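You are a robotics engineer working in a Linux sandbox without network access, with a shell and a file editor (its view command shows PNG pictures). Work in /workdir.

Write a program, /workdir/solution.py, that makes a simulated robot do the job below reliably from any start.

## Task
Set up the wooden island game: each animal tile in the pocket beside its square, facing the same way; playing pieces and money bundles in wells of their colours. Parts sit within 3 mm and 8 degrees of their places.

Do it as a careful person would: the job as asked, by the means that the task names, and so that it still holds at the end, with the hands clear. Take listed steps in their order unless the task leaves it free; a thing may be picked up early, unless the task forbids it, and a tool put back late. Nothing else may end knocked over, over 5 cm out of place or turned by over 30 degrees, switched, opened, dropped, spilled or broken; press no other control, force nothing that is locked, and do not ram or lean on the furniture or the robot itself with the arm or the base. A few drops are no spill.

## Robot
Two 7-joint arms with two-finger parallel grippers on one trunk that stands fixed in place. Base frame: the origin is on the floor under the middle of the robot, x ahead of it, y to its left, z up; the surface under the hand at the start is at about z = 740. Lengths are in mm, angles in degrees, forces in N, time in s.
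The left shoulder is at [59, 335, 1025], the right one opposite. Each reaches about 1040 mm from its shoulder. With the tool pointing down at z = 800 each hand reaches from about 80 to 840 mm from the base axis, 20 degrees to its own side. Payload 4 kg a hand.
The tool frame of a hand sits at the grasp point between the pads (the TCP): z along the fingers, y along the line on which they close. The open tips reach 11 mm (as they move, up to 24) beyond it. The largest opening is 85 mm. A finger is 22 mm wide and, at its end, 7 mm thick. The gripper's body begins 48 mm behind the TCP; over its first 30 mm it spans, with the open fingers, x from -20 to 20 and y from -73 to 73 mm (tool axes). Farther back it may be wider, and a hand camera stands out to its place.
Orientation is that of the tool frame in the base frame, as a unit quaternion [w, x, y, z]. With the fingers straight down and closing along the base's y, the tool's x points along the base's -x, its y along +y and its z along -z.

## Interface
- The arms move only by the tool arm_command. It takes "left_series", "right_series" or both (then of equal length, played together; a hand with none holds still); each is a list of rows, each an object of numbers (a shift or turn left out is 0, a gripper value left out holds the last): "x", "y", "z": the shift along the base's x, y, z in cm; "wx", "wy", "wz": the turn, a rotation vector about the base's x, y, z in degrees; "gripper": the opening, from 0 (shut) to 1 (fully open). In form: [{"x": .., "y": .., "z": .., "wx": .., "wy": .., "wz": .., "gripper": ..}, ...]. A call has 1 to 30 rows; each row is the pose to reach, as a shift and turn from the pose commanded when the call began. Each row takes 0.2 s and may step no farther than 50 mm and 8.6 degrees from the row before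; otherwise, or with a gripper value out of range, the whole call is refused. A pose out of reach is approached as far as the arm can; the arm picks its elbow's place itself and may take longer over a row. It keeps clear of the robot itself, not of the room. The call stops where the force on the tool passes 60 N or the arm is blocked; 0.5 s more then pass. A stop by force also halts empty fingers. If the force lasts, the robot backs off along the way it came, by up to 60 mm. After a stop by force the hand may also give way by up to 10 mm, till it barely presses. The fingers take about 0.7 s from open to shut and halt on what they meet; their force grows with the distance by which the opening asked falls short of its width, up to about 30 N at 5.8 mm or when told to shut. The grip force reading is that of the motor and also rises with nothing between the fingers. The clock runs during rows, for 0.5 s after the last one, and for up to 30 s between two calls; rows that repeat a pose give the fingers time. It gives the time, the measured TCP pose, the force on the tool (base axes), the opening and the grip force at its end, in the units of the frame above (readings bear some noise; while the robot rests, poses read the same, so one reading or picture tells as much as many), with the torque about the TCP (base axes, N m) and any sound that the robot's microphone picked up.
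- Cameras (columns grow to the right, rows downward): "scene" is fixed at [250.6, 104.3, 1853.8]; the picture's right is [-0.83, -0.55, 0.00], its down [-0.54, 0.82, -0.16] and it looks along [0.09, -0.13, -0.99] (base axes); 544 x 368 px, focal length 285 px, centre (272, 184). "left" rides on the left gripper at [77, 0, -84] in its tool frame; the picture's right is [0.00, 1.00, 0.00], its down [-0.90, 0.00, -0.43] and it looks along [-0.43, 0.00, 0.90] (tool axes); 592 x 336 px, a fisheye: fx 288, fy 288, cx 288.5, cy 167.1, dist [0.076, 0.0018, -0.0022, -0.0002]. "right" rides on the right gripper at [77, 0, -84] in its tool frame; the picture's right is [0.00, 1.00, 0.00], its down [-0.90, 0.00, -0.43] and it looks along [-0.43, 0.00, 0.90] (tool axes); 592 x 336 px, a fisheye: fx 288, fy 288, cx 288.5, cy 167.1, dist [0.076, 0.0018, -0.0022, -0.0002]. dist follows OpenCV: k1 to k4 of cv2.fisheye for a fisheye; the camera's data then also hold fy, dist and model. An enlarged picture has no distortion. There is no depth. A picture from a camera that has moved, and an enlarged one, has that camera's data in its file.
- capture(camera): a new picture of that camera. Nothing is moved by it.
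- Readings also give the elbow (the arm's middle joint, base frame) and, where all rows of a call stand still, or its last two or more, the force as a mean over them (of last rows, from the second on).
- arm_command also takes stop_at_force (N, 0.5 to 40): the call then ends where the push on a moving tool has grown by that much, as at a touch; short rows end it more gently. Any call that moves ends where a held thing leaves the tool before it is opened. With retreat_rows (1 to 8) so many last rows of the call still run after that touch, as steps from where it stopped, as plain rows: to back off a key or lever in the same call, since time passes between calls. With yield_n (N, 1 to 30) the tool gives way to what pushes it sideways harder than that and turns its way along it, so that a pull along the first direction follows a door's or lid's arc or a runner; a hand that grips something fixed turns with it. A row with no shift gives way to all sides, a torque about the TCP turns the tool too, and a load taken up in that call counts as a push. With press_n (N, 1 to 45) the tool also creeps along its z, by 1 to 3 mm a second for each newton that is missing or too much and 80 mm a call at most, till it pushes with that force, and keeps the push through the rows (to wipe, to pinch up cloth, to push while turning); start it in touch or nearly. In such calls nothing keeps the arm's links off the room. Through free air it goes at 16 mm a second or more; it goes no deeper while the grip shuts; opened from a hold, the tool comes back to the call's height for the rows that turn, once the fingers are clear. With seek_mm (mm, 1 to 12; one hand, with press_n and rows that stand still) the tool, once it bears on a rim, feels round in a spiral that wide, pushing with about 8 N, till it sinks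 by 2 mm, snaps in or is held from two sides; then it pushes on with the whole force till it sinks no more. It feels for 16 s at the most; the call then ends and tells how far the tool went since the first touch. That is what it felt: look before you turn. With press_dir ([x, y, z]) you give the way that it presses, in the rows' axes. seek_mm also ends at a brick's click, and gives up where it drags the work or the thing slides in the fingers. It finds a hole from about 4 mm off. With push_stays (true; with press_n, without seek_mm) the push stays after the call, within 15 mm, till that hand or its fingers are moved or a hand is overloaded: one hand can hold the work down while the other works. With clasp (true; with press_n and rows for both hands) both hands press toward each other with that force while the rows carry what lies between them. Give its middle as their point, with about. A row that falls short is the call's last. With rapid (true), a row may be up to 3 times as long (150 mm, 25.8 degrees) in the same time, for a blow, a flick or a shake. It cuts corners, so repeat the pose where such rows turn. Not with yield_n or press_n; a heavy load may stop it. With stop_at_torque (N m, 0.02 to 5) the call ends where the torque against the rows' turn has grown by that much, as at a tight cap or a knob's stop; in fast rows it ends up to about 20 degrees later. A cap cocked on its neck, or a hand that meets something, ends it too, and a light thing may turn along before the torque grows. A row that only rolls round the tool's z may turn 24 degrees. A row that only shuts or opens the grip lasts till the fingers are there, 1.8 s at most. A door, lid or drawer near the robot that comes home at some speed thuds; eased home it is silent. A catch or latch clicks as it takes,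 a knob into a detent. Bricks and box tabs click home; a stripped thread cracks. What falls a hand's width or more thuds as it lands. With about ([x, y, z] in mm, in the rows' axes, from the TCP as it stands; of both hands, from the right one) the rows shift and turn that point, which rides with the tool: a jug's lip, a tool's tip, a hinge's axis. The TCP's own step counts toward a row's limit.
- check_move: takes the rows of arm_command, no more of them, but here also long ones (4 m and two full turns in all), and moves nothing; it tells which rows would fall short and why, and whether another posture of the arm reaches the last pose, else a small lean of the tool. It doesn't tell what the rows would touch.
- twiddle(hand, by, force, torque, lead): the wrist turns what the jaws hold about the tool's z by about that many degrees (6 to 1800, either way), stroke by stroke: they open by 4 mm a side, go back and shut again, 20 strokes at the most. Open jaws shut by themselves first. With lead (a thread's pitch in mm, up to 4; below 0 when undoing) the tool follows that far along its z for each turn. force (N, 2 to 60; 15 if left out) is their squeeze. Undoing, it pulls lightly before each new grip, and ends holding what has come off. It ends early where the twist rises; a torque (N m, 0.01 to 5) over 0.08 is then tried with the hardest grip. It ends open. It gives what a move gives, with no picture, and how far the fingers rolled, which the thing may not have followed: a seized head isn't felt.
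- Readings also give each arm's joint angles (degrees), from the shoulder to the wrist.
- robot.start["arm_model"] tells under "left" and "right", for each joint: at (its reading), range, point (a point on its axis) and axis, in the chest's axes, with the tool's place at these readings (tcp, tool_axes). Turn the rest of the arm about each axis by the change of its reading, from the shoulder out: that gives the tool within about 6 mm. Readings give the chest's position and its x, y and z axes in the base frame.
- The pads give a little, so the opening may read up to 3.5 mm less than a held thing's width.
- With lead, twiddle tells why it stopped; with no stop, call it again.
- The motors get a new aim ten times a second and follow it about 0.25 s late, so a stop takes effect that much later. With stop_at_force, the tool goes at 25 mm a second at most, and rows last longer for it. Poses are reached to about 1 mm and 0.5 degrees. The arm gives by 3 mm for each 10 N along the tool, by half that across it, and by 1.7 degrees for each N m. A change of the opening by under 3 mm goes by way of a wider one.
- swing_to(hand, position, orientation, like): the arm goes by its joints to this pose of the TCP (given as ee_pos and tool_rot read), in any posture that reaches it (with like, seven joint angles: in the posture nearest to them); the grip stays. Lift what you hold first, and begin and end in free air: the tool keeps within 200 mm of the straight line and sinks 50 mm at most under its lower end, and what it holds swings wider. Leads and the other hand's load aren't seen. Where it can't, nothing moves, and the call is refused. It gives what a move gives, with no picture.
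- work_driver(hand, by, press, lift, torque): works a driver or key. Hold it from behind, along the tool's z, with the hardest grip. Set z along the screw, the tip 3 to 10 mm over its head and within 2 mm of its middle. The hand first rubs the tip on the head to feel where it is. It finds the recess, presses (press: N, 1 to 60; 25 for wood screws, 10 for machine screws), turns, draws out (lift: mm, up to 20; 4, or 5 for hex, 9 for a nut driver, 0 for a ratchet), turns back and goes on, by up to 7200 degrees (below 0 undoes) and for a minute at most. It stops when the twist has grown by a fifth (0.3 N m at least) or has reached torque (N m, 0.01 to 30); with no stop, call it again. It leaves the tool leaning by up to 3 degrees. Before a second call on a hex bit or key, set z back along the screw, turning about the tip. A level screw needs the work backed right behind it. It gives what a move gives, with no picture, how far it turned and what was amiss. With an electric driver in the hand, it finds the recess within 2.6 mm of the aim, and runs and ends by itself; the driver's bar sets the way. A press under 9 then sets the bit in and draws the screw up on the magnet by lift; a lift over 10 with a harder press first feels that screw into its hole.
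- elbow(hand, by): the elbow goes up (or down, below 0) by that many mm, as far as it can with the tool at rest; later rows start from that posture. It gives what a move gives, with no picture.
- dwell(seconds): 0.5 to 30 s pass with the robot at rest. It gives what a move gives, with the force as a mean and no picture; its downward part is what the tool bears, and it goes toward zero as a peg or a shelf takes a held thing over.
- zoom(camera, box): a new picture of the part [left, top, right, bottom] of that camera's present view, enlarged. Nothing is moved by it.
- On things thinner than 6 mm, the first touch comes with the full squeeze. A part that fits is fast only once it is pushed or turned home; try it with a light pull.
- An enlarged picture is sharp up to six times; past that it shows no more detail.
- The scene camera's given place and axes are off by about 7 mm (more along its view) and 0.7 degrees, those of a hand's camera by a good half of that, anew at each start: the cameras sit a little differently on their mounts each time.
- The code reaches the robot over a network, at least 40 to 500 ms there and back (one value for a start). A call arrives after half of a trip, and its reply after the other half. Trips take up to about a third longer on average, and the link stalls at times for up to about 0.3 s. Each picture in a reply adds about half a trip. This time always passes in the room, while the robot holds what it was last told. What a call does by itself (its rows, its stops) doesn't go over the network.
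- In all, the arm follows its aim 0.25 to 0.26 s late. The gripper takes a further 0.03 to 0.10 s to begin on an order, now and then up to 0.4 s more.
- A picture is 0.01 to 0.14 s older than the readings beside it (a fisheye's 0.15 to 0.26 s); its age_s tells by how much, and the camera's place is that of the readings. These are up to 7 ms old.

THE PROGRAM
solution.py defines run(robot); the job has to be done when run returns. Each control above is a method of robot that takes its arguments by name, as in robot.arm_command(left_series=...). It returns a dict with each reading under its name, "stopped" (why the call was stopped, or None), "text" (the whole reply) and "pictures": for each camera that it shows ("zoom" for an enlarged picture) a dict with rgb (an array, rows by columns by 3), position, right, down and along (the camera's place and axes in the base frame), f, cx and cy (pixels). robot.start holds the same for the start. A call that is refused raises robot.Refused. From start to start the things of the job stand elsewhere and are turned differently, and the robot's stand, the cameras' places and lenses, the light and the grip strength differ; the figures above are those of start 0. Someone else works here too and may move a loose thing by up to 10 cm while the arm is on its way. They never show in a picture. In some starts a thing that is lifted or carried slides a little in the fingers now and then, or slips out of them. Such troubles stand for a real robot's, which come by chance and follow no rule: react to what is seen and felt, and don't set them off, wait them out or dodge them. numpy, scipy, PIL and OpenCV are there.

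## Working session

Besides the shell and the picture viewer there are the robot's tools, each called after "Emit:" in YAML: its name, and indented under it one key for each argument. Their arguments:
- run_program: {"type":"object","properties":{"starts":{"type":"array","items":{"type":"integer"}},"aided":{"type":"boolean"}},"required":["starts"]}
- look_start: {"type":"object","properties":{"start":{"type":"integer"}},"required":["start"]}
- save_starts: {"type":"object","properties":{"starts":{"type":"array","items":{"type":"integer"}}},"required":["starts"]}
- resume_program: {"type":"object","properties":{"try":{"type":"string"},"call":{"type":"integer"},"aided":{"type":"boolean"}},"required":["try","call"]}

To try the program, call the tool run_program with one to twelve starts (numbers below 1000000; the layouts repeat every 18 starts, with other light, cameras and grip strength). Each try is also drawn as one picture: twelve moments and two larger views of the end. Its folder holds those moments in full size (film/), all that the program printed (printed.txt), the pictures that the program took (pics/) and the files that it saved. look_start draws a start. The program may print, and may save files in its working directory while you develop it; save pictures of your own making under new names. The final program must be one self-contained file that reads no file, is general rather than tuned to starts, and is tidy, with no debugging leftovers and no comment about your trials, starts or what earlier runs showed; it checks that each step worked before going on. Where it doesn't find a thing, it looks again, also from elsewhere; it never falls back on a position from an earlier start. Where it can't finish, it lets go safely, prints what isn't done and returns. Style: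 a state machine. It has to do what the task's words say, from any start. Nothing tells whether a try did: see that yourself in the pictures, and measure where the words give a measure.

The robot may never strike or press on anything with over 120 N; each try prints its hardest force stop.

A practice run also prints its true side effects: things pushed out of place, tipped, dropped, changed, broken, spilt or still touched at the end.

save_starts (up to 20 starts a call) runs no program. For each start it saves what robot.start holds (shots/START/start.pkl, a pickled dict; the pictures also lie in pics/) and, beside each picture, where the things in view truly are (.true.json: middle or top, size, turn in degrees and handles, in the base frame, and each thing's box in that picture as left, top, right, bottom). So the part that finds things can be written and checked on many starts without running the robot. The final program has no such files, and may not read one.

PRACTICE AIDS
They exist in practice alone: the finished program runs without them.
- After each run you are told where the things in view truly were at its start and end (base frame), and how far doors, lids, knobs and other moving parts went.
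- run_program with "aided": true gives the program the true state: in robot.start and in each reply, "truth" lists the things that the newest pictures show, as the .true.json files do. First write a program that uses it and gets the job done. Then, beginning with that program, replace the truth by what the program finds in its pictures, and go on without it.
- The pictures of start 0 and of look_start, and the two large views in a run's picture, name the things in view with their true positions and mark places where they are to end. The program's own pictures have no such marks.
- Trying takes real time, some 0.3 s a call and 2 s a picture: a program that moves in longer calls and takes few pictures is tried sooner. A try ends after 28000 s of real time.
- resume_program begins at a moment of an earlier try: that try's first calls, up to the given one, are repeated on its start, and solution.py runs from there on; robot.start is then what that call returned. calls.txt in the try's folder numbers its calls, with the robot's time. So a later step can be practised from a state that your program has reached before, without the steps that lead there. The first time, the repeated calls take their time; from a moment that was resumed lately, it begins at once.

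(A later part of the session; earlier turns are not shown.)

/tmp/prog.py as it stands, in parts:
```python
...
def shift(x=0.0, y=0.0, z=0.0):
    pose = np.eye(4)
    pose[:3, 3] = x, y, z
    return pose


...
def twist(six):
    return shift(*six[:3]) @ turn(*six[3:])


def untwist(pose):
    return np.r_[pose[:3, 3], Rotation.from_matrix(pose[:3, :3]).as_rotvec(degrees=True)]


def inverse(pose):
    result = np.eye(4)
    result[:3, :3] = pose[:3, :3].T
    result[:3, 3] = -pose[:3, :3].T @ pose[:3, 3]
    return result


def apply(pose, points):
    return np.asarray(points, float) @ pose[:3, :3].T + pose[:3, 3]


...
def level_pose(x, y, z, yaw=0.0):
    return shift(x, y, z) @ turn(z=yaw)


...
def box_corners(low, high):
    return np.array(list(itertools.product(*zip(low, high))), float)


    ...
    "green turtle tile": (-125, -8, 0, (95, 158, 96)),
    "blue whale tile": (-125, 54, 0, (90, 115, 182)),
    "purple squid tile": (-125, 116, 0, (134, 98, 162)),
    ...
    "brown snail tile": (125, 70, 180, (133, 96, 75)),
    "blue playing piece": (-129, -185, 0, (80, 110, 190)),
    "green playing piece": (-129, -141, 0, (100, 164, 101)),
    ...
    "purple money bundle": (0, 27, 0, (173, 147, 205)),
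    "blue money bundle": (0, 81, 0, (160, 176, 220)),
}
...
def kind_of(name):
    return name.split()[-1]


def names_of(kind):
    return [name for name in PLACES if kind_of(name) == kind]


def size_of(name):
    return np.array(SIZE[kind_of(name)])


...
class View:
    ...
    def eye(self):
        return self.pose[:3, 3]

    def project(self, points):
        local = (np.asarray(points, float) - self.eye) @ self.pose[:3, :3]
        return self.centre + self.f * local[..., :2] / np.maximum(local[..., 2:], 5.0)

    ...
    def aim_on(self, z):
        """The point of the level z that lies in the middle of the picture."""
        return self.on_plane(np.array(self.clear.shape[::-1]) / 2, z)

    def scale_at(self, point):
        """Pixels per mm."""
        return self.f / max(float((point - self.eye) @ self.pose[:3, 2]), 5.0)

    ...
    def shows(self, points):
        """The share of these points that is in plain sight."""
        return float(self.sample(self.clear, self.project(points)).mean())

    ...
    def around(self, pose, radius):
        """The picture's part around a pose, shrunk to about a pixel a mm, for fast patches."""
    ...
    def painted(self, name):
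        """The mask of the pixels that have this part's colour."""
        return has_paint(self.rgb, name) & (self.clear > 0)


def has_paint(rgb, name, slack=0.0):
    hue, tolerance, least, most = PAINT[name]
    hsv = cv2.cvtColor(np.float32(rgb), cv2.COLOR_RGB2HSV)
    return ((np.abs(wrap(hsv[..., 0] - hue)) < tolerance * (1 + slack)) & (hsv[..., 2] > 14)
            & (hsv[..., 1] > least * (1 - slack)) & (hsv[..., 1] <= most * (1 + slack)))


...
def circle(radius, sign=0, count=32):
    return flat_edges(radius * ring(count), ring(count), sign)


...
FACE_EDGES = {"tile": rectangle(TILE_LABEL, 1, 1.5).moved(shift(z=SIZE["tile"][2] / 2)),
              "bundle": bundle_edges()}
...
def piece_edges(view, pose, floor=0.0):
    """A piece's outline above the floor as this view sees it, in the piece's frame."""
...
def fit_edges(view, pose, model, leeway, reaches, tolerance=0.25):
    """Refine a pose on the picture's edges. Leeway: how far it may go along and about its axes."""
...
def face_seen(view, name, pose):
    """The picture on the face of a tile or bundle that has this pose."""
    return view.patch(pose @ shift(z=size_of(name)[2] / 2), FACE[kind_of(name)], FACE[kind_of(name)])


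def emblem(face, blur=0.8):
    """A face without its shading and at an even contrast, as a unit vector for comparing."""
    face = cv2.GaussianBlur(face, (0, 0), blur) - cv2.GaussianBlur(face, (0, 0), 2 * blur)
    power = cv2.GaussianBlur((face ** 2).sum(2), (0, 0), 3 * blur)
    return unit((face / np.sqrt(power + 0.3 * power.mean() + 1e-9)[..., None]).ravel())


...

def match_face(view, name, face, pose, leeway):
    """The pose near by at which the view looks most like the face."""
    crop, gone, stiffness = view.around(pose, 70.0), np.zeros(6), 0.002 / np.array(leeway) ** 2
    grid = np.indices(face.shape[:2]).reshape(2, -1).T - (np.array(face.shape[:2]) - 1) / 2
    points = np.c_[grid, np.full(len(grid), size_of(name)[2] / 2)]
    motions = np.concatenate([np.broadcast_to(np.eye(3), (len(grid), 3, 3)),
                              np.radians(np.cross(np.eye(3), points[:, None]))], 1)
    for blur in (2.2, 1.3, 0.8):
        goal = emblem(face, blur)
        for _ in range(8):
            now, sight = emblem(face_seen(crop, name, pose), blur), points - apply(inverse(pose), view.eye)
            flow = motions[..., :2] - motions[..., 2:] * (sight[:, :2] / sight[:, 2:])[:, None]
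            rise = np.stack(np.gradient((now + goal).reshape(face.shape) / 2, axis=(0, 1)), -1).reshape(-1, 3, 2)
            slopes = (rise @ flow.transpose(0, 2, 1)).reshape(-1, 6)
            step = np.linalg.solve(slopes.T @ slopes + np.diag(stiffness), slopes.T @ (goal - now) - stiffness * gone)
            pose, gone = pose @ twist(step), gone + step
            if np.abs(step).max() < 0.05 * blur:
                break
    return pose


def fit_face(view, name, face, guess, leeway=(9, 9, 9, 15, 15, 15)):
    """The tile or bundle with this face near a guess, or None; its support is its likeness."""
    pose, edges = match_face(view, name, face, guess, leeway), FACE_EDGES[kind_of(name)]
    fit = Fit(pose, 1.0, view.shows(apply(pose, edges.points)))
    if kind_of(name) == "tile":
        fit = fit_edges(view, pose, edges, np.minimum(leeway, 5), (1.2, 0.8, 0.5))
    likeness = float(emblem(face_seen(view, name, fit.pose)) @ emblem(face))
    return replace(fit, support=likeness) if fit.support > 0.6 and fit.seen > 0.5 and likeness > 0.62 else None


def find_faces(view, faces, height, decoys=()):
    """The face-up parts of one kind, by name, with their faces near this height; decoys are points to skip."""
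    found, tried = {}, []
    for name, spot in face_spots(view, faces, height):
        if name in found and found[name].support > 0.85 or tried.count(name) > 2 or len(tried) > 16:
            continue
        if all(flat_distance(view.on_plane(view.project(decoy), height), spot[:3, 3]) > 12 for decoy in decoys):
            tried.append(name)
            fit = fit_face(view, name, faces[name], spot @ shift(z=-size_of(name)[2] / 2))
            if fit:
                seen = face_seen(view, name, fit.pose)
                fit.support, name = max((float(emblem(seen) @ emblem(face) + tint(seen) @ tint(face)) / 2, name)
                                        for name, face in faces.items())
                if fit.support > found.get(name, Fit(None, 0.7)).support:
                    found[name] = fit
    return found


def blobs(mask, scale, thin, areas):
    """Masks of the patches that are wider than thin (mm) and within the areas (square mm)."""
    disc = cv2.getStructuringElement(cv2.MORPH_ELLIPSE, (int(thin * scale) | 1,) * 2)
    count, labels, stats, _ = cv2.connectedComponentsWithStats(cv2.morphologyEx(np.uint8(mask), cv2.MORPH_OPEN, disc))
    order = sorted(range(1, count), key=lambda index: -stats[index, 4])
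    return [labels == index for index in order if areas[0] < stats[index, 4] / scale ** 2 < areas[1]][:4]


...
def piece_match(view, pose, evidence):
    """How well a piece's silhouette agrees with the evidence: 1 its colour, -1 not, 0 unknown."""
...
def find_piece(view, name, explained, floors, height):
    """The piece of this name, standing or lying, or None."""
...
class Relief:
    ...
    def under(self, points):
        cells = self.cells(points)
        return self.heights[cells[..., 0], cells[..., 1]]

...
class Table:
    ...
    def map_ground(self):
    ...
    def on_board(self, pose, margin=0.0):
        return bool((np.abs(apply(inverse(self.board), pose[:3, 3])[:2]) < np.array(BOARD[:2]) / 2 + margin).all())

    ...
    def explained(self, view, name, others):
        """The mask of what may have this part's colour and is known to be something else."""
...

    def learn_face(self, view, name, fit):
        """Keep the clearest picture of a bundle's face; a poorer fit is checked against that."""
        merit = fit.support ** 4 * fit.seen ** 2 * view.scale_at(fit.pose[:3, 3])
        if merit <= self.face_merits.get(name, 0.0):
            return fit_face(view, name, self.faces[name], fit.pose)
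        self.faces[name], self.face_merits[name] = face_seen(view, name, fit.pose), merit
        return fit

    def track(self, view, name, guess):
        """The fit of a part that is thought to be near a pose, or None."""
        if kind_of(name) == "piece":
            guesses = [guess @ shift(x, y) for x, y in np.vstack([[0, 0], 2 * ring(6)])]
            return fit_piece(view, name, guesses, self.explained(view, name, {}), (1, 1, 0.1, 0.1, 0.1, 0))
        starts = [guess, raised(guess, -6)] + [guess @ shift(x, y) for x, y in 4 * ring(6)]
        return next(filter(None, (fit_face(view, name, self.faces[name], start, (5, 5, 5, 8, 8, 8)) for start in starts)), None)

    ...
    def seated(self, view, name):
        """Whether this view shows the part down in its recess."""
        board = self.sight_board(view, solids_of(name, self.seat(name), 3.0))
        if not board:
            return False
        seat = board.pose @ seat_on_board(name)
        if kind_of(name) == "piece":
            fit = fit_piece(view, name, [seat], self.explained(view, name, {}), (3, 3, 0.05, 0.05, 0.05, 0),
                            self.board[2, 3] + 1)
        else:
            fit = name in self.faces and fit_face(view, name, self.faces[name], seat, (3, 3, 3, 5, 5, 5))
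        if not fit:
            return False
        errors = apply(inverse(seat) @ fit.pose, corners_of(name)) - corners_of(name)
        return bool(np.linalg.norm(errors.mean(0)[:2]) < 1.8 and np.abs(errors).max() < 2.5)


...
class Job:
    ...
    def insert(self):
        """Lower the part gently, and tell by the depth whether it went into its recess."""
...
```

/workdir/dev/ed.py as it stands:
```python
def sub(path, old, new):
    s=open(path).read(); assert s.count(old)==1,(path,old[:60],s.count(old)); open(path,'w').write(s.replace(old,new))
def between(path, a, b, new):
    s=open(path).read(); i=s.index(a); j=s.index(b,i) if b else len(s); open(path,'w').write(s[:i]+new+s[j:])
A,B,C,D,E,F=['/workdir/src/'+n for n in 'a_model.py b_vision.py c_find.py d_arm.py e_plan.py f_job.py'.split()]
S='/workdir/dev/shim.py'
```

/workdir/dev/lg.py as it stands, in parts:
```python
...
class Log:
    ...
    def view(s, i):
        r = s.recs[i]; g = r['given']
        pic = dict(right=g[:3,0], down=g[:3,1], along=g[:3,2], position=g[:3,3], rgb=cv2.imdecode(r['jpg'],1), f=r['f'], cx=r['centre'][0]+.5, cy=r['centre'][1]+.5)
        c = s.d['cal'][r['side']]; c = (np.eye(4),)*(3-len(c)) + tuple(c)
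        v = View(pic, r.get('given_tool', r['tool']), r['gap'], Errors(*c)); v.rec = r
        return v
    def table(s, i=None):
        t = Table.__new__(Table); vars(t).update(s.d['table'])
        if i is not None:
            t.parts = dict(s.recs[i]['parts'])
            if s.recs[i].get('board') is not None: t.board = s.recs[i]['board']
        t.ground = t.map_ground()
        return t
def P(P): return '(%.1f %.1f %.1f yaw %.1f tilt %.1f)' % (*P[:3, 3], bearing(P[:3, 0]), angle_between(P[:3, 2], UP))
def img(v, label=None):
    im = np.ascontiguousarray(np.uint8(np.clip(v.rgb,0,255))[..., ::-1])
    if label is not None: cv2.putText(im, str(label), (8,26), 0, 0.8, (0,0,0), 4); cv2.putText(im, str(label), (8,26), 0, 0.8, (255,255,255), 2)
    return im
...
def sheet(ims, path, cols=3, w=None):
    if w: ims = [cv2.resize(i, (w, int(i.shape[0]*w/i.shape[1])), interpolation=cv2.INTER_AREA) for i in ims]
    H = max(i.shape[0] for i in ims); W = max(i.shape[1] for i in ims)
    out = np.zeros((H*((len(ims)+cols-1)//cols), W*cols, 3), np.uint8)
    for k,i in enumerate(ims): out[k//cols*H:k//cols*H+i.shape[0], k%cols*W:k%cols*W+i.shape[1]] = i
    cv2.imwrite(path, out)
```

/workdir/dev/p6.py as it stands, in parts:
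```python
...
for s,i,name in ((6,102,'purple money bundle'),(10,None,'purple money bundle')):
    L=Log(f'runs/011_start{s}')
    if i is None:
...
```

View /workdir/pics/s1.png

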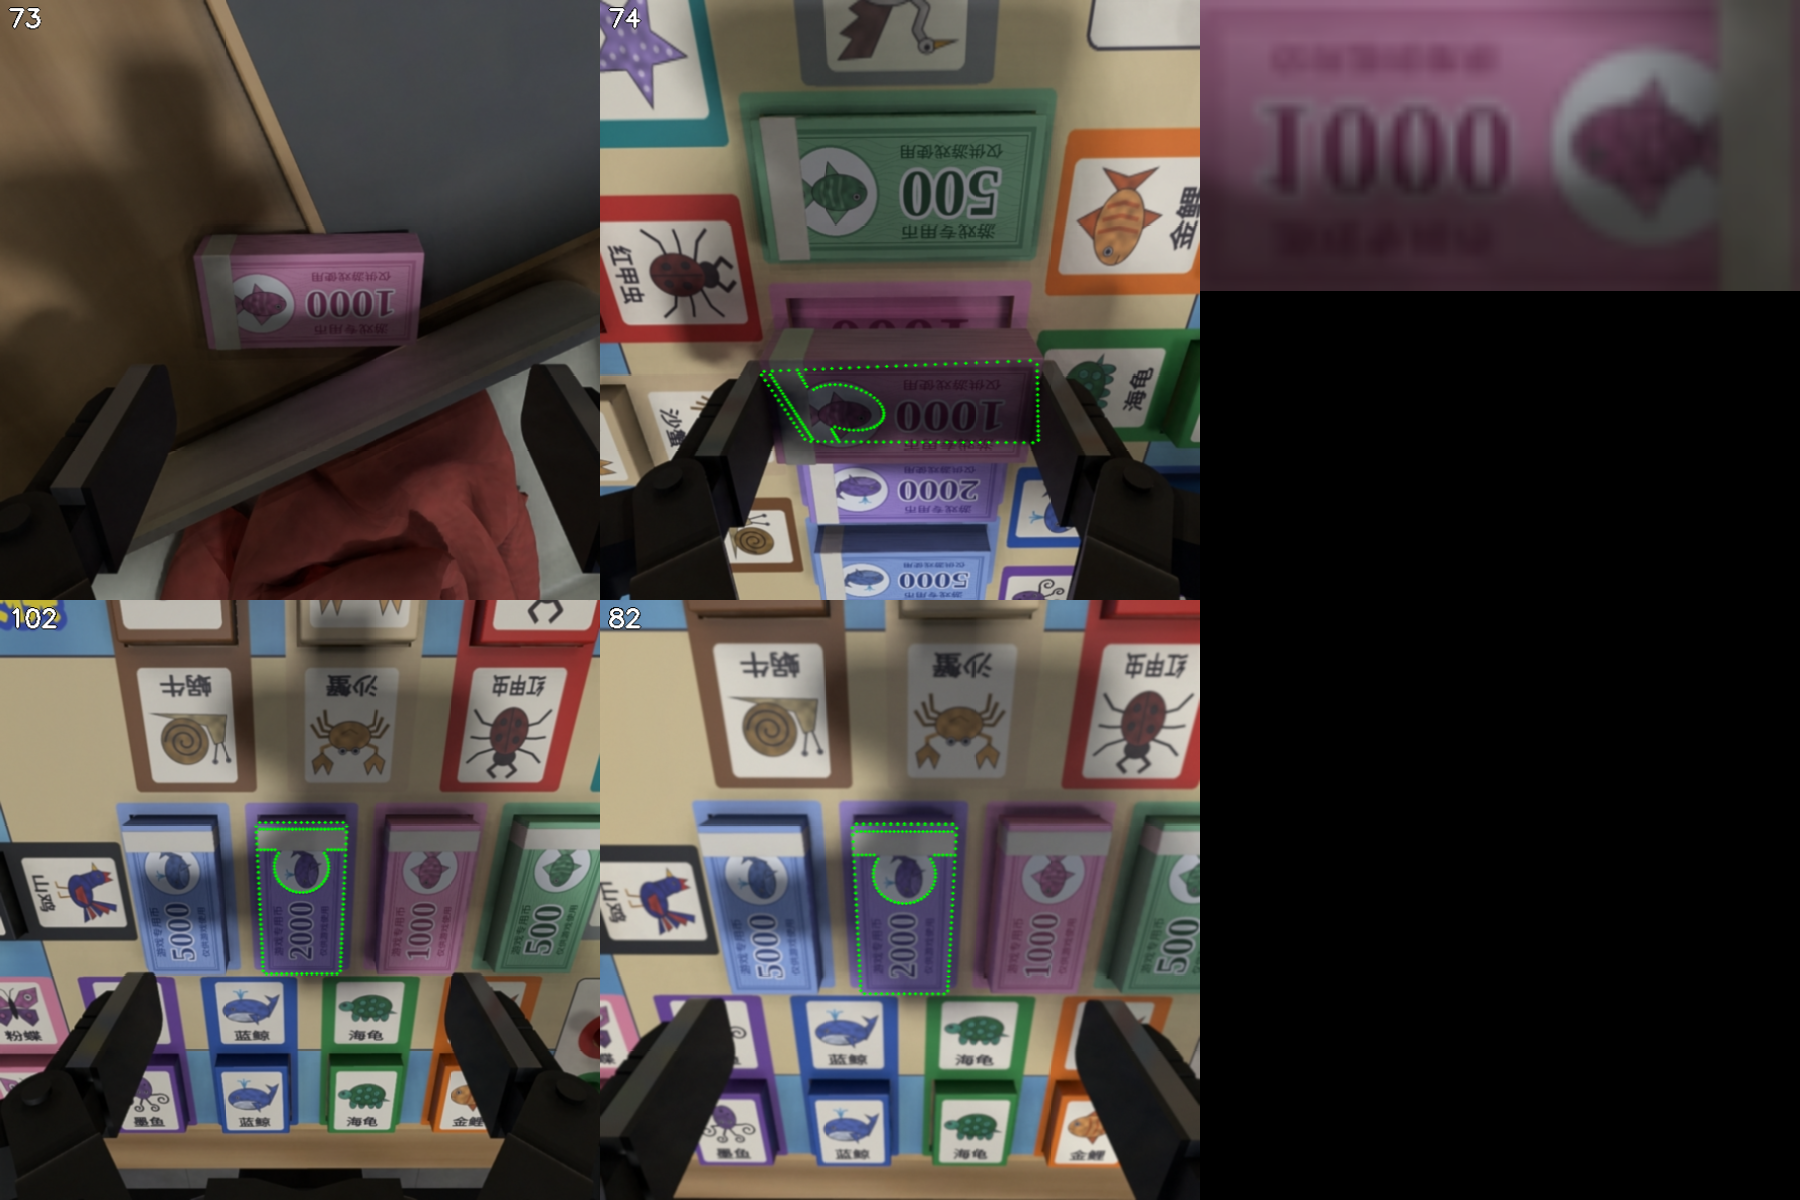

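```bash
cd /workdir; cat > dev/e3.py <<'EOF'
import sys; sys.path.insert(0,'/workdir/dev')
from lg import *
def match2(view, name, face, pose, stages):
    crop, gone = view.around(pose, 70.0), np.zeros(6)
    grid = np.indices(face.shape[:2]).reshape(2, -1).T - (np.array(face.shape[:2]) - 1) / 2
    points = np.c_[grid, np.full(len(grid), size_of(name)[2] / 2)]
    motions = np.concatenate([np.broadcast_to(np.eye(3), (len(grid), 3, 3)), np.radians(np.cross(np.eye(3), points[:, None]))], 1)
    for blur,leeway in stages:
        stiffness=0.002/np.array(leeway)**2
        goal = emblem(face, blur)
        for _ in range(8):
            now, sight = emblem(face_seen(crop, name, pose), blur), points - apply(inverse(pose), view.eye)
            flow = motions[..., :2] - motions[..., 2:] * (sight[:, :2] / sight[:, 2:])[:, None]
            rise = np.stack(np.gradient((now + goal).reshape(face.shape) / 2, axis=(0, 1)), -1).reshape(-1, 3, 2)
            slopes = (rise @ flow.transpose(0, 2, 1)).reshape(-1, 6)
            step = np.linalg.solve(slopes.T @ slopes + np.diag(stiffness), slopes.T @ (goal - now) - stiffness * gone)
            pose, gone = pose @ twist(step), gone + step
            if np.abs(step).max() < 0.05 * blur: break
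    return pose
lw=(5,5,5,8,8,8); t=(5,5,.3,.3,.3,.5)
V={'old':[(2.2,lw),(1.3,lw),(.8,lw)],'fine':[(1.3,lw),(.8,lw)],'tight':[(2.2,t),(1.3,lw),(.8,lw)],'tight2':[(2.2,t),(1.3,(5,5,1,1,1,1)),(.8,lw)]}
for run in sys.argv[1:]:
    L=Log('runs/'+run); T=L.table()
    for i,r in enumerate(L.recs):
        if r['held'] is None or kind_of(r['name'])!='bundle': continue
        v=L.view(i); name=r['name']; g=v.tool@r['held']
        out=[]
        for k,st in V.items():
            p=match2(v,name,T.faces[name],g,st); out.append('%s %.2f'%(k,emblem(face_seen(v,name,p))@emblem(T.faces[name])))
        f=fit_edges(v,p,FACE_EDGES['bundle'],(2,2,2,3,3,3),(1.0,.6))
        print(run[4:],i,name[:6],*out,untwist(inverse(g)@p).round(1),'| edges %.2f'%f.support,untwist(inverse(p)@f.pose).round(1))
EOF
python3 dev/e3.py 011_start15 011_start6 011_start7 011_start3 011_start8 011_start13 011_start10 011_start16
```

```text
start15 94 pink m old 0.84 fine 0.84 tight 0.84 tight2 0.84 [ 0.3 -0.2  0.5 -0.5 -0.7  0.7] | edges 0.95 [-1.2  0.1 -1.5  0.5  0.7 -0.1]
start15 99 blue m old 0.90 fine 0.90 tight 0.90 tight2 0.90 [-0.4 -0.5 -0.5 -0.1  0.1  0.4] | edges 0.85 [ 0.1 -0.3  0.3  0.2 -0.2  0.2]
start15 100 blue m old 0.90 fine 0.90 tight 0.90 tight2 0.90 [ 0.3  0.1  0.2 -0.1  0.1  0.1] | edges 0.93 [ 0.  -0.3  0.4  0.3 -0.1  0.1]
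start15 103 green  old 0.88 fine 0.88 tight 0.88 tight2 0.88 [-0.3  1.7 -0.  -0.   0.1  0. ] | edges 0.91 [ 0.1  0.2  0.1  0.7 -0.6  0.4]
start15 106 purple old 0.90 fine 0.90 tight 0.90 tight2 0.90 [-0.2 -0.3 -0.7  0.9  0.1  0.3] | edges 0.96 [ 0.2 -0.3 -0.3 -0.7 -0.5  0.3]
start6 84 blue m old 0.89 fine 0.89 tight 0.89 tight2 0.89 [-0.2  0.9  1.3  0.4 -0.6  0.2] | edges 0.86 [-0.9 -0.1 -1.2  0.1  0.6  0. ]
start6 87 pink m old 0.82 fine 0.82 tight 0.82 tight2 0.82 [-0.2 -0.1 -1.5  2.   1.1 -0.2] | edges 0.94 [ 0.3  0.8  1.5 -1.1 -1.4  0.4]
start6 90 green  old 0.90 fine 0.90 tight 0.90 tight2 0.90 [ 0.4  1.1 -1.   1.   0.7  0.5] | edges 0.96 [ 0.2 -0.5  0.7 -0.9 -0.6 -0.3]
start6 93 purple old 0.84 fine 0.84 tight 0.84 tight2 0.84 [ 0.3  0.3 -0.5  1.9  1.2  0.4] | edges 0.96 [ 0.1 -0.6  0.7 -0.4 -1.1 -0.3]
start7 85 pink m old 0.89 fine 0.89 tight 0.89 tight2 0.89 [-0.1  0.4 -0.6 -0.8  0.9  0.7] | edges 0.90 [ 0.3 -0.3  0.2  0.5 -0.5  0.1]
start7 86 pink m old 0.89 fine 0.89 tight 0.89 tight2 0.89 [-0.1 -0.1  0.  -0.2 -0.  -0. ] | edges 0.96 [ 0.3 -0.5  0.4  0.4 -0.4  0.2]
start7 87 pink m old 0.89 fine 0.89 tight 0.89 tight2 0.89 [0.2 0.1 0.2 0.1 0.  0. ] | edges 0.97 [ 0.3 -0.4  0.3  0.4 -0.5  0.2]
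start7 88 pink m old 0.89 fine 0.89 tight 0.89 tight2 0.89 [-0.2 -0.3 -0.1 -0.1 -0.  -0. ] | edges 0.94 [ 0.3 -0.5  0.4  0.4 -0.4  0.2]
start7 93 green  old 0.94 fine 0.94 tight 0.94 tight2 0.94 [ 0.2  0.5 -0.4 -0.3  0.   0.7] | edges 0.91 [ 0.1 -0.8  0.7 -0.1 -0.7 -0.1]
start7 96 purple old 0.91 fine 0.91 tight 0.91 tight2 0.91 [-0.1  0.5 -4.2  0.4  0.1  0.2] | edges 0.97 [ 0.1 -0.  -0.1 -0.8 -0.2  0.1]
start7 99 blue m old 0.90 fine 0.90 tight 0.90 tight2 0.90 [ 0.1 -0.3 -0.6  0.8  0.1 -0.1] | edges 0.86 [ 0.2  0.2  0.3 -0.9 -0.3  0.1]
start3 65 green  old 0.89 fine 0.89 tight 0.89 tight2 0.89 [-0.3  0.3  0.2 -0.5 -0.2  0.1] | edges 0.95 [-0.5  0.1 -0.7  0.5  0.3 -0.1]
start3 68 purple old 0.85 fine 0.85 tight 0.85 tight2 0.85 [-0.9  0.1  0.  -0.6 -0.4 -0. ] | edges 0.96 [-0.4  0.1 -0.6  0.9  0.5 -0.2]
start3 71 blue m old 0.85 fine 0.85 tight 0.85 tight2 0.85 [ 0.  -0.4 -0.6  1.5  0.4 -0.4] | edges 0.90 [ 0.2 -0.   0.1 -1.5 -0.7  0.4]
start3 74 pink m old 0.41 fine 0.84 tight 0.84 tight2 0.84 [ 0.   1.1 -0.7 -0.8  1.2  0.7] | edges 0.97 [ 0.2 -0.4  0.7  0.2 -1.1 -0.8]
start3 75 pink m old 0.87 fine 0.87 tight 0.87 tight2 0.87 [-0.1  1.3 -0.9  0.3  1.3  0.8] | edges 0.90 [ 0.2 -0.8  0.8  0.2 -1.  -0.3]
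start3 77 pink m old 0.83 fine 0.83 tight 0.83 tight2 0.83 [-0.3  0.  -0.4  2.1  2.4  1. ] | edges 0.96 [ 0.3 -0.1  0.6  0.4 -2.5 -0.8]
start8 85 green  old 0.89 fine 0.89 tight 0.89 tight2 0.89 [-0.  -1.2 -0.2 -0.9  0.9 -0.6] | edges 0.97 [ 0.2  0.6  0.4 -0.2 -1.1  0.3]
start8 86 green  old 0.89 fine 0.89 tight 0.89 tight2 0.89 [-0.1 -0.4 -0.6 -0.1 -0.1  0.2] | edges 0.85 [ 0.2  0.6  0.5 -0.1 -1.1  0.2]
start8 87 green  old 0.90 fine 0.90 tight 0.90 tight2 0.90 [ 0.2  0.3  0.2  0.   0.  -0. ] | edges 0.89 [ 0.2  0.4  0.2 -0.5 -1.2  0.3]
start8 90 purple old 0.41 fine 0.68 tight 0.68 tight2 0.68 [-0.  -2.3 -1.9 -2.7 -0.  -0.8] | edges 0.78 [ 0.3  1.3  0.9 -0.2 -0.2  0.9]
start8 93 pink m old 0.89 fine 0.89 tight 0.89 tight2 0.89 [-0.   1.  -0.2  0.1  2.1  0.7] | edges 0.81 [ 0.3 -0.4  0.3  0.5 -0.4  0.3]
start8 96 blue m old 0.41 fine 0.41 tight 0.41 tight2 0.43 [-1.  -3.1  3.2 -3.4  2.4  2.9] | edges 0.83 [ 0.6  0.5 -0.6  0.8 -2.7 -1.5]
start8 97 blue m old 0.43 fine 0.42 tight 0.43 tight2 0.41 [-2.6 -6.9  6.9 -6.1 -1.   0.4] | edges 0.69 [ 0.2  0.1  0.   0.8 -0.9 -0.8]
start13 67 green  old 0.90 fine 0.90 tight 0.90 tight2 0.90 [ 0.8 -0.2 -0.1  0.2 -0.  -0.2] | edges 0.85 [ 0.2 -0.1 -0.2  0.  -0.6  0.2]
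start13 70 purple old 0.91 fine 0.91 tight 0.91 tight2 0.91 [ 0.5  0.1  0.4 -0.8  0.1 -0.2] | edges 0.98 [ 0.3  0.   0.3  0.2 -0.3  0.1]
start13 71 purple old 0.90 fine 0.90 tight 0.90 tight2 0.90 [ 0.3  0.3  0.  -0.  -0.2  0. ] | edges 0.88 [ 0.3  0.   0.3  0.5 -0.3  0.1]
start13 74 blue m old 0.94 fine 0.94 tight 0.94 tight2 0.94 [-0.5 -0.2 -0.4 -0.1  0.9 -0.6] | edges 0.93 [ 0.2  0.2  0.5 -0.4 -0.8  0. ]
start13 77 pink m old 0.86 fine 0.86 tight 0.86 tight2 0.86 [-0.7 -0.5 -1.2  1.7  1.4 -0.8] | edges 0.94 [ 0.3  0.5  0.9 -1.1 -1.7  0.5]
start10 63 pink m old 0.89 fine 0.89 tight 0.89 tight2 0.89 [ 0.1  1.1 -0.   2.  -1.1  0.5] | edges 0.86 [ 0.2 -0.5  0.3 -0.3 -0.7  0.1]
start10 66 blue m old 0.91 fine 0.91 tight 0.91 tight2 0.91 [ 0.5 -0.3  1.3  0.2 -0.9  0.2] | edges 0.92 [-1.   0.1 -1.2  0.   0.5  0.1]
start10 67 blue m old 0.91 fine 0.91 tight 0.91 tight2 0.91 [-0.3  0.2 -0.2 -0.2 -0.   0. ] | edges 0.85 [-1.2  0.1 -1.5  0.1  0.7  0.1]
start10 70 green  old 0.88 fine 0.88 tight 0.88 tight2 0.88 [-0.3  0.2 -0.2  0.3  0.  -0.2] | edges 0.90 [ 0.2 -0.  -0.1 -0.1 -0.4 -0.1]
start10 73 purple old 0.91 fine 0.91 tight 0.91 tight2 0.91 [ 0.3  0.7 -0.6  0.9 -0.4 -0.6] | edges 0.85 [ 0.  -0.3  0.1 -0.9  0.1  0.6]
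start16 119 green  old 0.91 fine 0.91 tight 0.91 tight2 0.91 [ 0.  -1.4 -0.9 -1.7  0.5 -0.3] | edges 0.93 [ 0.1 -0.  -0.3  0.1 -0.4 -0. ]
start16 122 purple old 0.88 fine 0.88 tight 0.88 tight2 0.88 [-0.2  0.2 -0.4  0.6  0.4  0. ] | edges 0.84 [ 0.2  0.1  0.   0.  -0.5  0.2]
start16 125 blue m old 0.91 fine 0.91 tight 0.91 tight2 0.91 [ 0.5  0.1 -0.7 -0.3  0.5  0.5] | edges 0.89 [ 0.1 -0.3  0.3  0.2 -0.5  0.1]
start16 128 pink m old 0.85 fine 0.85 tight 0.85 tight2 0.85 [ 0.3  1.  -0.8  0.3  0.7  1.5] | edges 0.88 [ 0.1 -0.6  0.7  0.6 -1.1 -0.4]
```

```bash
cd /workdir; PYTHONPATH=dev python3 - <<'EOF'
from ed import *
between(C,'def match_face(','    crop, gone','''def match_face(view, name, face, pose, leeway, blurs):
    """The pose near by at which the view looks most like the face."""
''')
sub(C,'    for blur in (2.2, 1.3, 0.8):\n','    for blur in blurs:\n')
between(C,'def fit_face(','def find_faces(','''def fit_face(view, name, face, guess, close=False):
    """The tile or bundle with this face near a rough or a close guess, or None; its support is its likeness."""
    leeway, blurs = ((5, 5, 5, 8, 8, 8), (1.3, 0.8)) if close else ((9, 9, 9, 15, 15, 15), (2.2, 1.3, 0.8))
    pose = match_face(view, name, face, guess, leeway, blurs)
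    likeness = float(emblem(face_seen(view, name, pose)) @ emblem(face))
    fit = likeness > 0.62 and fit_edges(view, pose, FACE_EDGES[kind_of(name)], (4, 4, 4, 4, 4, 4), (1.2, 0.8, 0.5))
    return replace(fit, support=likeness) if fit and fit.support > 0.6 and fit.seen > 0.5 else None


''')
sub(E,'fit_face(view, name, self.faces[name], start, (5, 5, 5, 8, 8, 8))','fit_face(view, name, self.faces[name], start, close=True)')
sub(E,'fit_face(view, name, self.faces[name], seat, (3, 3, 3, 5, 5, 5))','fit_face(view, name, self.faces[name], seat, close=True)')
between(E,'    def learn_face(','    def track(','''    def learn_face(self, view, name, fit):
        """Keep the clearest picture of a bundle's whole face; a poorer fit is checked against that."""
        if name in self.faces and fit.support < 0.95:
            fit = fit_face(view, name, self.faces[name], fit.pose)
        elif view.shows(apply(fit.pose, FACE_EDGES["bundle"].points)) > 0.999:
            merit = fit.support ** 4 * view.scale_at(fit.pose[:3, 3])
            if merit > self.face_merits.get(name, 0.0):
                self.faces[name], self.face_merits[name] = face_seen(view, name, fit.pose), merit
        return fit

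''')
EOF
cat > dev/p7.py <<'EOF'
import sys; sys.path.insert(0,'/workdir/dev')
from lg import *
ims=[]
for s,name in ((6,'blue playing piece'),(8,'blue playing piece'),(16,'blue playing piece'),(7,'blue playing piece'),(7,'blue whale tile'),(15,'blue whale tile'),(16,'blue whale tile'),(16,'blue money bundle')):
    L=Log(f'runs/011_start{s}')
    n=next(i for i,r in enumerate(L.recs) if r['board'] is not None)
    c=np.array(L.recs[n]['truth'][name]['centre']) if name in L.recs[n]['truth'] else np.array([410,480,757.])
    k=0
    for i in range(n):
        v=L.view(i); p=v.project(c)
        if 0<p[0]<v.clear.shape[1] and 0<p[1]<v.clear.shape[0] and k<3:
            im=cv2.copyMakeBorder(img(v),70,70,70,70,cv2.BORDER_CONSTANT); x,y=np.int32(p)
            im=cv2.resize(im[y:y+140,x:x+140],None,fx=2,fy=2,interpolation=cv2.INTER_CUBIC)
            cv2.putText(im,'%d v%d %.2f'%(s,i,v.scale_at(c)),(4,20),0,.6,(255,255,255),2); ims.append(im); k+=1
    print(s,name,c,k)
sheet(ims,'pics/s1.png',6)
EOF
python3 dev/p7.py
```

```text
6 blue playing piece [743. 175. 760.] 2
8 blue playing piece [684. 469. 760.] 1
16 blue playing piece [622. 304. 760.] 3
7 blue playing piece [302. 459. 760.] 1
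7 blue whale tile [224. 354. 755.] 2
15 blue whale tile [261. 317. 755.] 3
16 blue whale tile [213. 376. 752.] 3
16 blue money bundle [410. 480. 757.] 1
```

View /workdir/pics/s1.png

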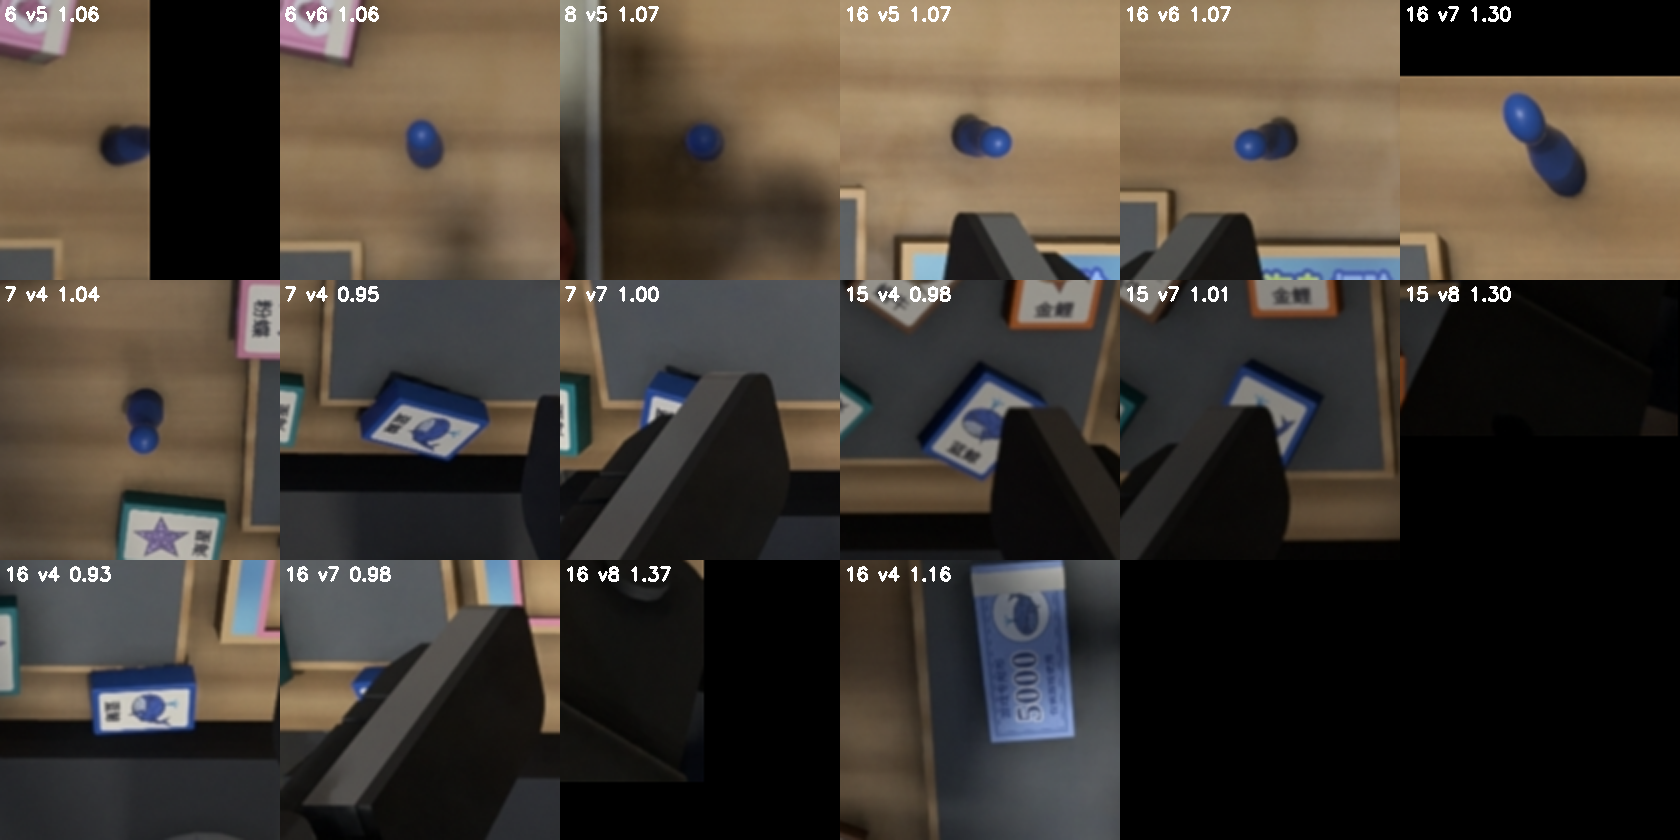

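```bash
cd /workdir; cat > dev/p8.py <<'EOF'
import sys; sys.path.insert(0,'/workdir/dev')
from lg import *
ims=[]
name='blue playing piece'
for s,i in ((6,6),(8,5),(16,5),(16,6),(16,7),(7,4)):
    L=Log(f'runs/011_start{s}')
    n=next(i for i,r in enumerate(L.recs) if r['board'] is not None)
    c=np.array(L.recs[n]['truth'][name]['centre']); c[2]=760.5
    v=L.view(i); T=L.table(n); T.parts={}
    ex=T.explained(v,name,{})
    doubtful = has_paint(v.rgb, name, 0.3)
    ev = np.float32(np.where(v.painted(name), 1.0 - 0.8 * ex, v.clear * (0.7 * doubtful - 1)))
    fit=fit_edges(v,shift(*c),piece_edges,(9,9,.05,.05,.05,0),(2.5,1.5,.8,.5))
    ag=piece_match(v, fit.pose, ev) / max(piece_match(v, fit.pose, np.abs(ev)), 1.0)
    scale=v.scale_at(c)
    disc = cv2.getStructuringElement(cv2.MORPH_ELLIPSE, (int(3 * scale) | 1,) * 2)
    mask = cv2.morphologyEx(np.uint8(v.painted(name) & ~ex), cv2.MORPH_CLOSE, disc)
    print(s,i,P(fit.pose),fit.support,ag,[(int(b.sum()/scale**2),np.argwhere(b).mean(0).round()) for b in blobs(mask,scale,5,(90,1300))],v.project(c))
    x,y=np.int32(v.project(c)); sl=np.s_[max(y-30,0):y+30,max(x-30,0):x+30]
    hsv=cv2.cvtColor(v.rgb,cv2.COLOR_RGB2HSV)
    a=cv2.resize(img(v)[sl],None,fx=5,fy=5,interpolation=cv2.INTER_NEAREST)
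    for p in v.project(apply(fit.pose,piece_edges(v,fit.pose).points)): cv2.circle(a,tuple(np.int32((p-[sl[1].start,sl[0].start]+.5)*5).tolist()),1,(0,255,0),-1)
    b=cv2.resize(np.uint8(np.dstack([(ev[sl]+1)*127]*3)),None,fx=5,fy=5,interpolation=cv2.INTER_NEAREST)
    ims+= [a,b]
sheet(ims,'pics/s1.png',6)
EOF
python3 dev/p8.py
```

```text
6 6 (743.6 174.1 760.5 yaw 0.0 tilt 0.0) 0.8229166666666666 0.2781755925395644 [(211, array([300., 270.]))] [269.19 299.87]
8 5 (684.7 468.4 760.5 yaw 0.0 tilt 0.0) 0.8041237113402062 0.31082422915841895 [(172, array([369., 274.]))] [273.95 368.22]
16 5 (623.2 303.4 760.5 yaw -0.0 tilt 0.0) 0.8461538461538461 0.11954869112769496 [(216, array([428., 451.]))] [448.89 428.58]
16 6 (622.0 303.0 760.5 yaw 0.0 tilt 0.0) 0.7788461538461539 0.036817605115484424 [(150, array([428., 123.]))] [128.37 426.84]
16 7 (621.9 304.1 760.5 yaw -0.0 tilt 0.0) 0.8677685950413223 0.3575978161965423 [(237, array([ 44., 102.])), (199, array([21., 85.]))] [94.18 31.64]
7 4 (301.4 458.1 760.5 yaw 0.0 tilt 0.0) 0.9583333333333334 0.4170755642787046 [(785, array([489., 384.])), (330, array([435., 285.])), (151, array([521.,  15.])), (90, array([504., 390.]))] [283.8  436.22]
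```

View /workdir/pics/s1.png

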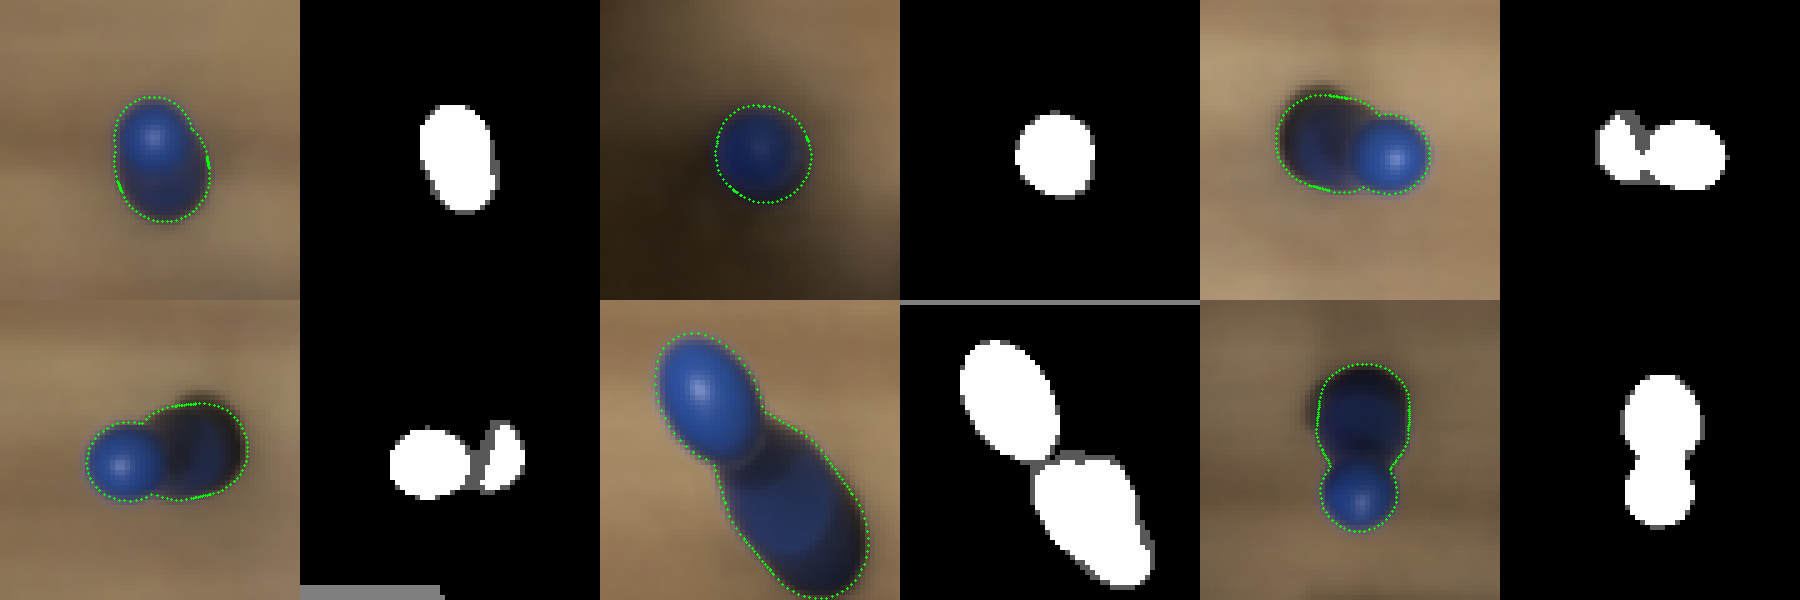

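```bash
cd /workdir; cat > dev/e4.py <<'EOF'
import sys; sys.path.insert(0,'/workdir/dev')
from lg import *
import multiprocessing as mp, time, collections
cv2.setNumThreads(1)
def one(run):
    L=Log('runs/'+run); out=[]
    n=next(i for i,r in enumerate(L.recs) if r['board'] is not None)
    T=L.table(n)
    T.bins=[T.board@shift(234.5,y*507,32) for y in (-1,1)]; T.ground=T.map_ground()
    for i,r in enumerate(L.recs):
        if r['held'] is not None: continue
        v=L.view(i)
        if i>=n and kind_of(r['name'])!='piece' and v.f>430: continue
        if i>n+1 and kind_of(r['name'])!='piece' and i%2: continue
        truth=L.recs[n]['truth'] if i<n else L.recs[min(i+1,len(L.recs)-1)]['truth'] if L.recs[min(i+1,len(L.recs)-1)]['held'] is None and False else r['truth']
        T.parts=dict(r['parts'])
        height = min(float(T.ground.under(v.aim_on(T.level))) / 2 + T.level / 2 + 17, T.level + 25)
        others={o:p for o,p in T.parts.items() if T.on_board(p)}
        # tiles as found in the view: use the truth
        for o,t in truth.items():
            if kind_of(o)=='tile' and o not in others and (i*7+len(o))%5: others[o]=level_pose(*t['centre'],t.get('yaw',t.get('turn',0))+90)
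        for name in names_of('piece'):
            if name not in truth or name in r['done']: continue
            c=np.array(truth[name]['centre'],float)
            vis=v.shows(c+box_corners((-10,-10,-15),(10,10,20)))>0.99
            f=find_piece(v,name,T.explained(v,name,others),T.floors,height)
            lying=c[2]-T.ground.under(c)<15
            if f:
                e=f.pose[:3,3]-c
                res='hit' if np.hypot(*e[:2])<7 and (abs(f.pose[2,2])<.7)==lying else 'near' if np.hypot(*e[:2])<25 else 'false'
            else: res='miss' if vis else None
            if res: out.append((res,run,i,name,bool(lying),round(v.scale_at(c),1),f and round(f.support,2),f and e.round(1)))
    return out
if __name__=='__main__':
    t=time.time()
    runs=sys.argv[1:] or ['011_start%d'%s for s in (3,6,7,8,10,13,15,16)]
    with mp.Pool(2) as p: res=sum(p.map(one,runs,1),[])
    pickle.dump(res,open('/tmp/e4.pkl','wb'))
    for name in names_of('piece'): print(name,collections.Counter(r[0] for r in res if r[3]==name))
    print('lying',collections.Counter(r[0] for r in res if r[4]))
    for r in res:
        if r[0]!='hit': print(*r)
    print(time.time()-t)
EOF
python3 - <<'EOF'
import sys; sys.path.insert(0,'/workdir/dev')
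from lg import *
L=Log('runs/011_start8'); print(L.recs[20]['truth']['red beetle tile'])
EOF
OMP_NUM_THREADS=1 OPENBLAS_NUM_THREADS=1 python3 dev/e4.py > /tmp/e4a.txt; head -5 /tmp/e4a.txt; tail -1 /tmp/e4a.txt; grep -c . /tmp/e4a.txt; grep "^false\|^near" /tmp/e4a.txt
```

```text
{'name': 'red beetle tile', 'centre': [293.0, -361.0, 746.0], 'size': [40.0, 54.0, 13.0], 'yaw': 0.0, 'tilt': 0, 'foot_top_z': [740.0, 753.0]}
blue playing piece Counter({'hit': 31, 'miss': 21, 'near': 1, 'false': 1})
green playing piece Counter({'hit': 53, 'miss': 6})
yellow playing piece Counter({'hit': 46, 'miss': 8})
red playing piece Counter({'hit': 46, 'miss': 7})
lying Counter({'hit': 17})
133.8271563053131
50
near 011_start8 76 blue playing piece False 1.3 0.65 [ 13.2   1.7 -11.5]
false 011_start10 5 blue playing piece False 1.0 0.58 [  25.8 -148.6  -12.1]
```

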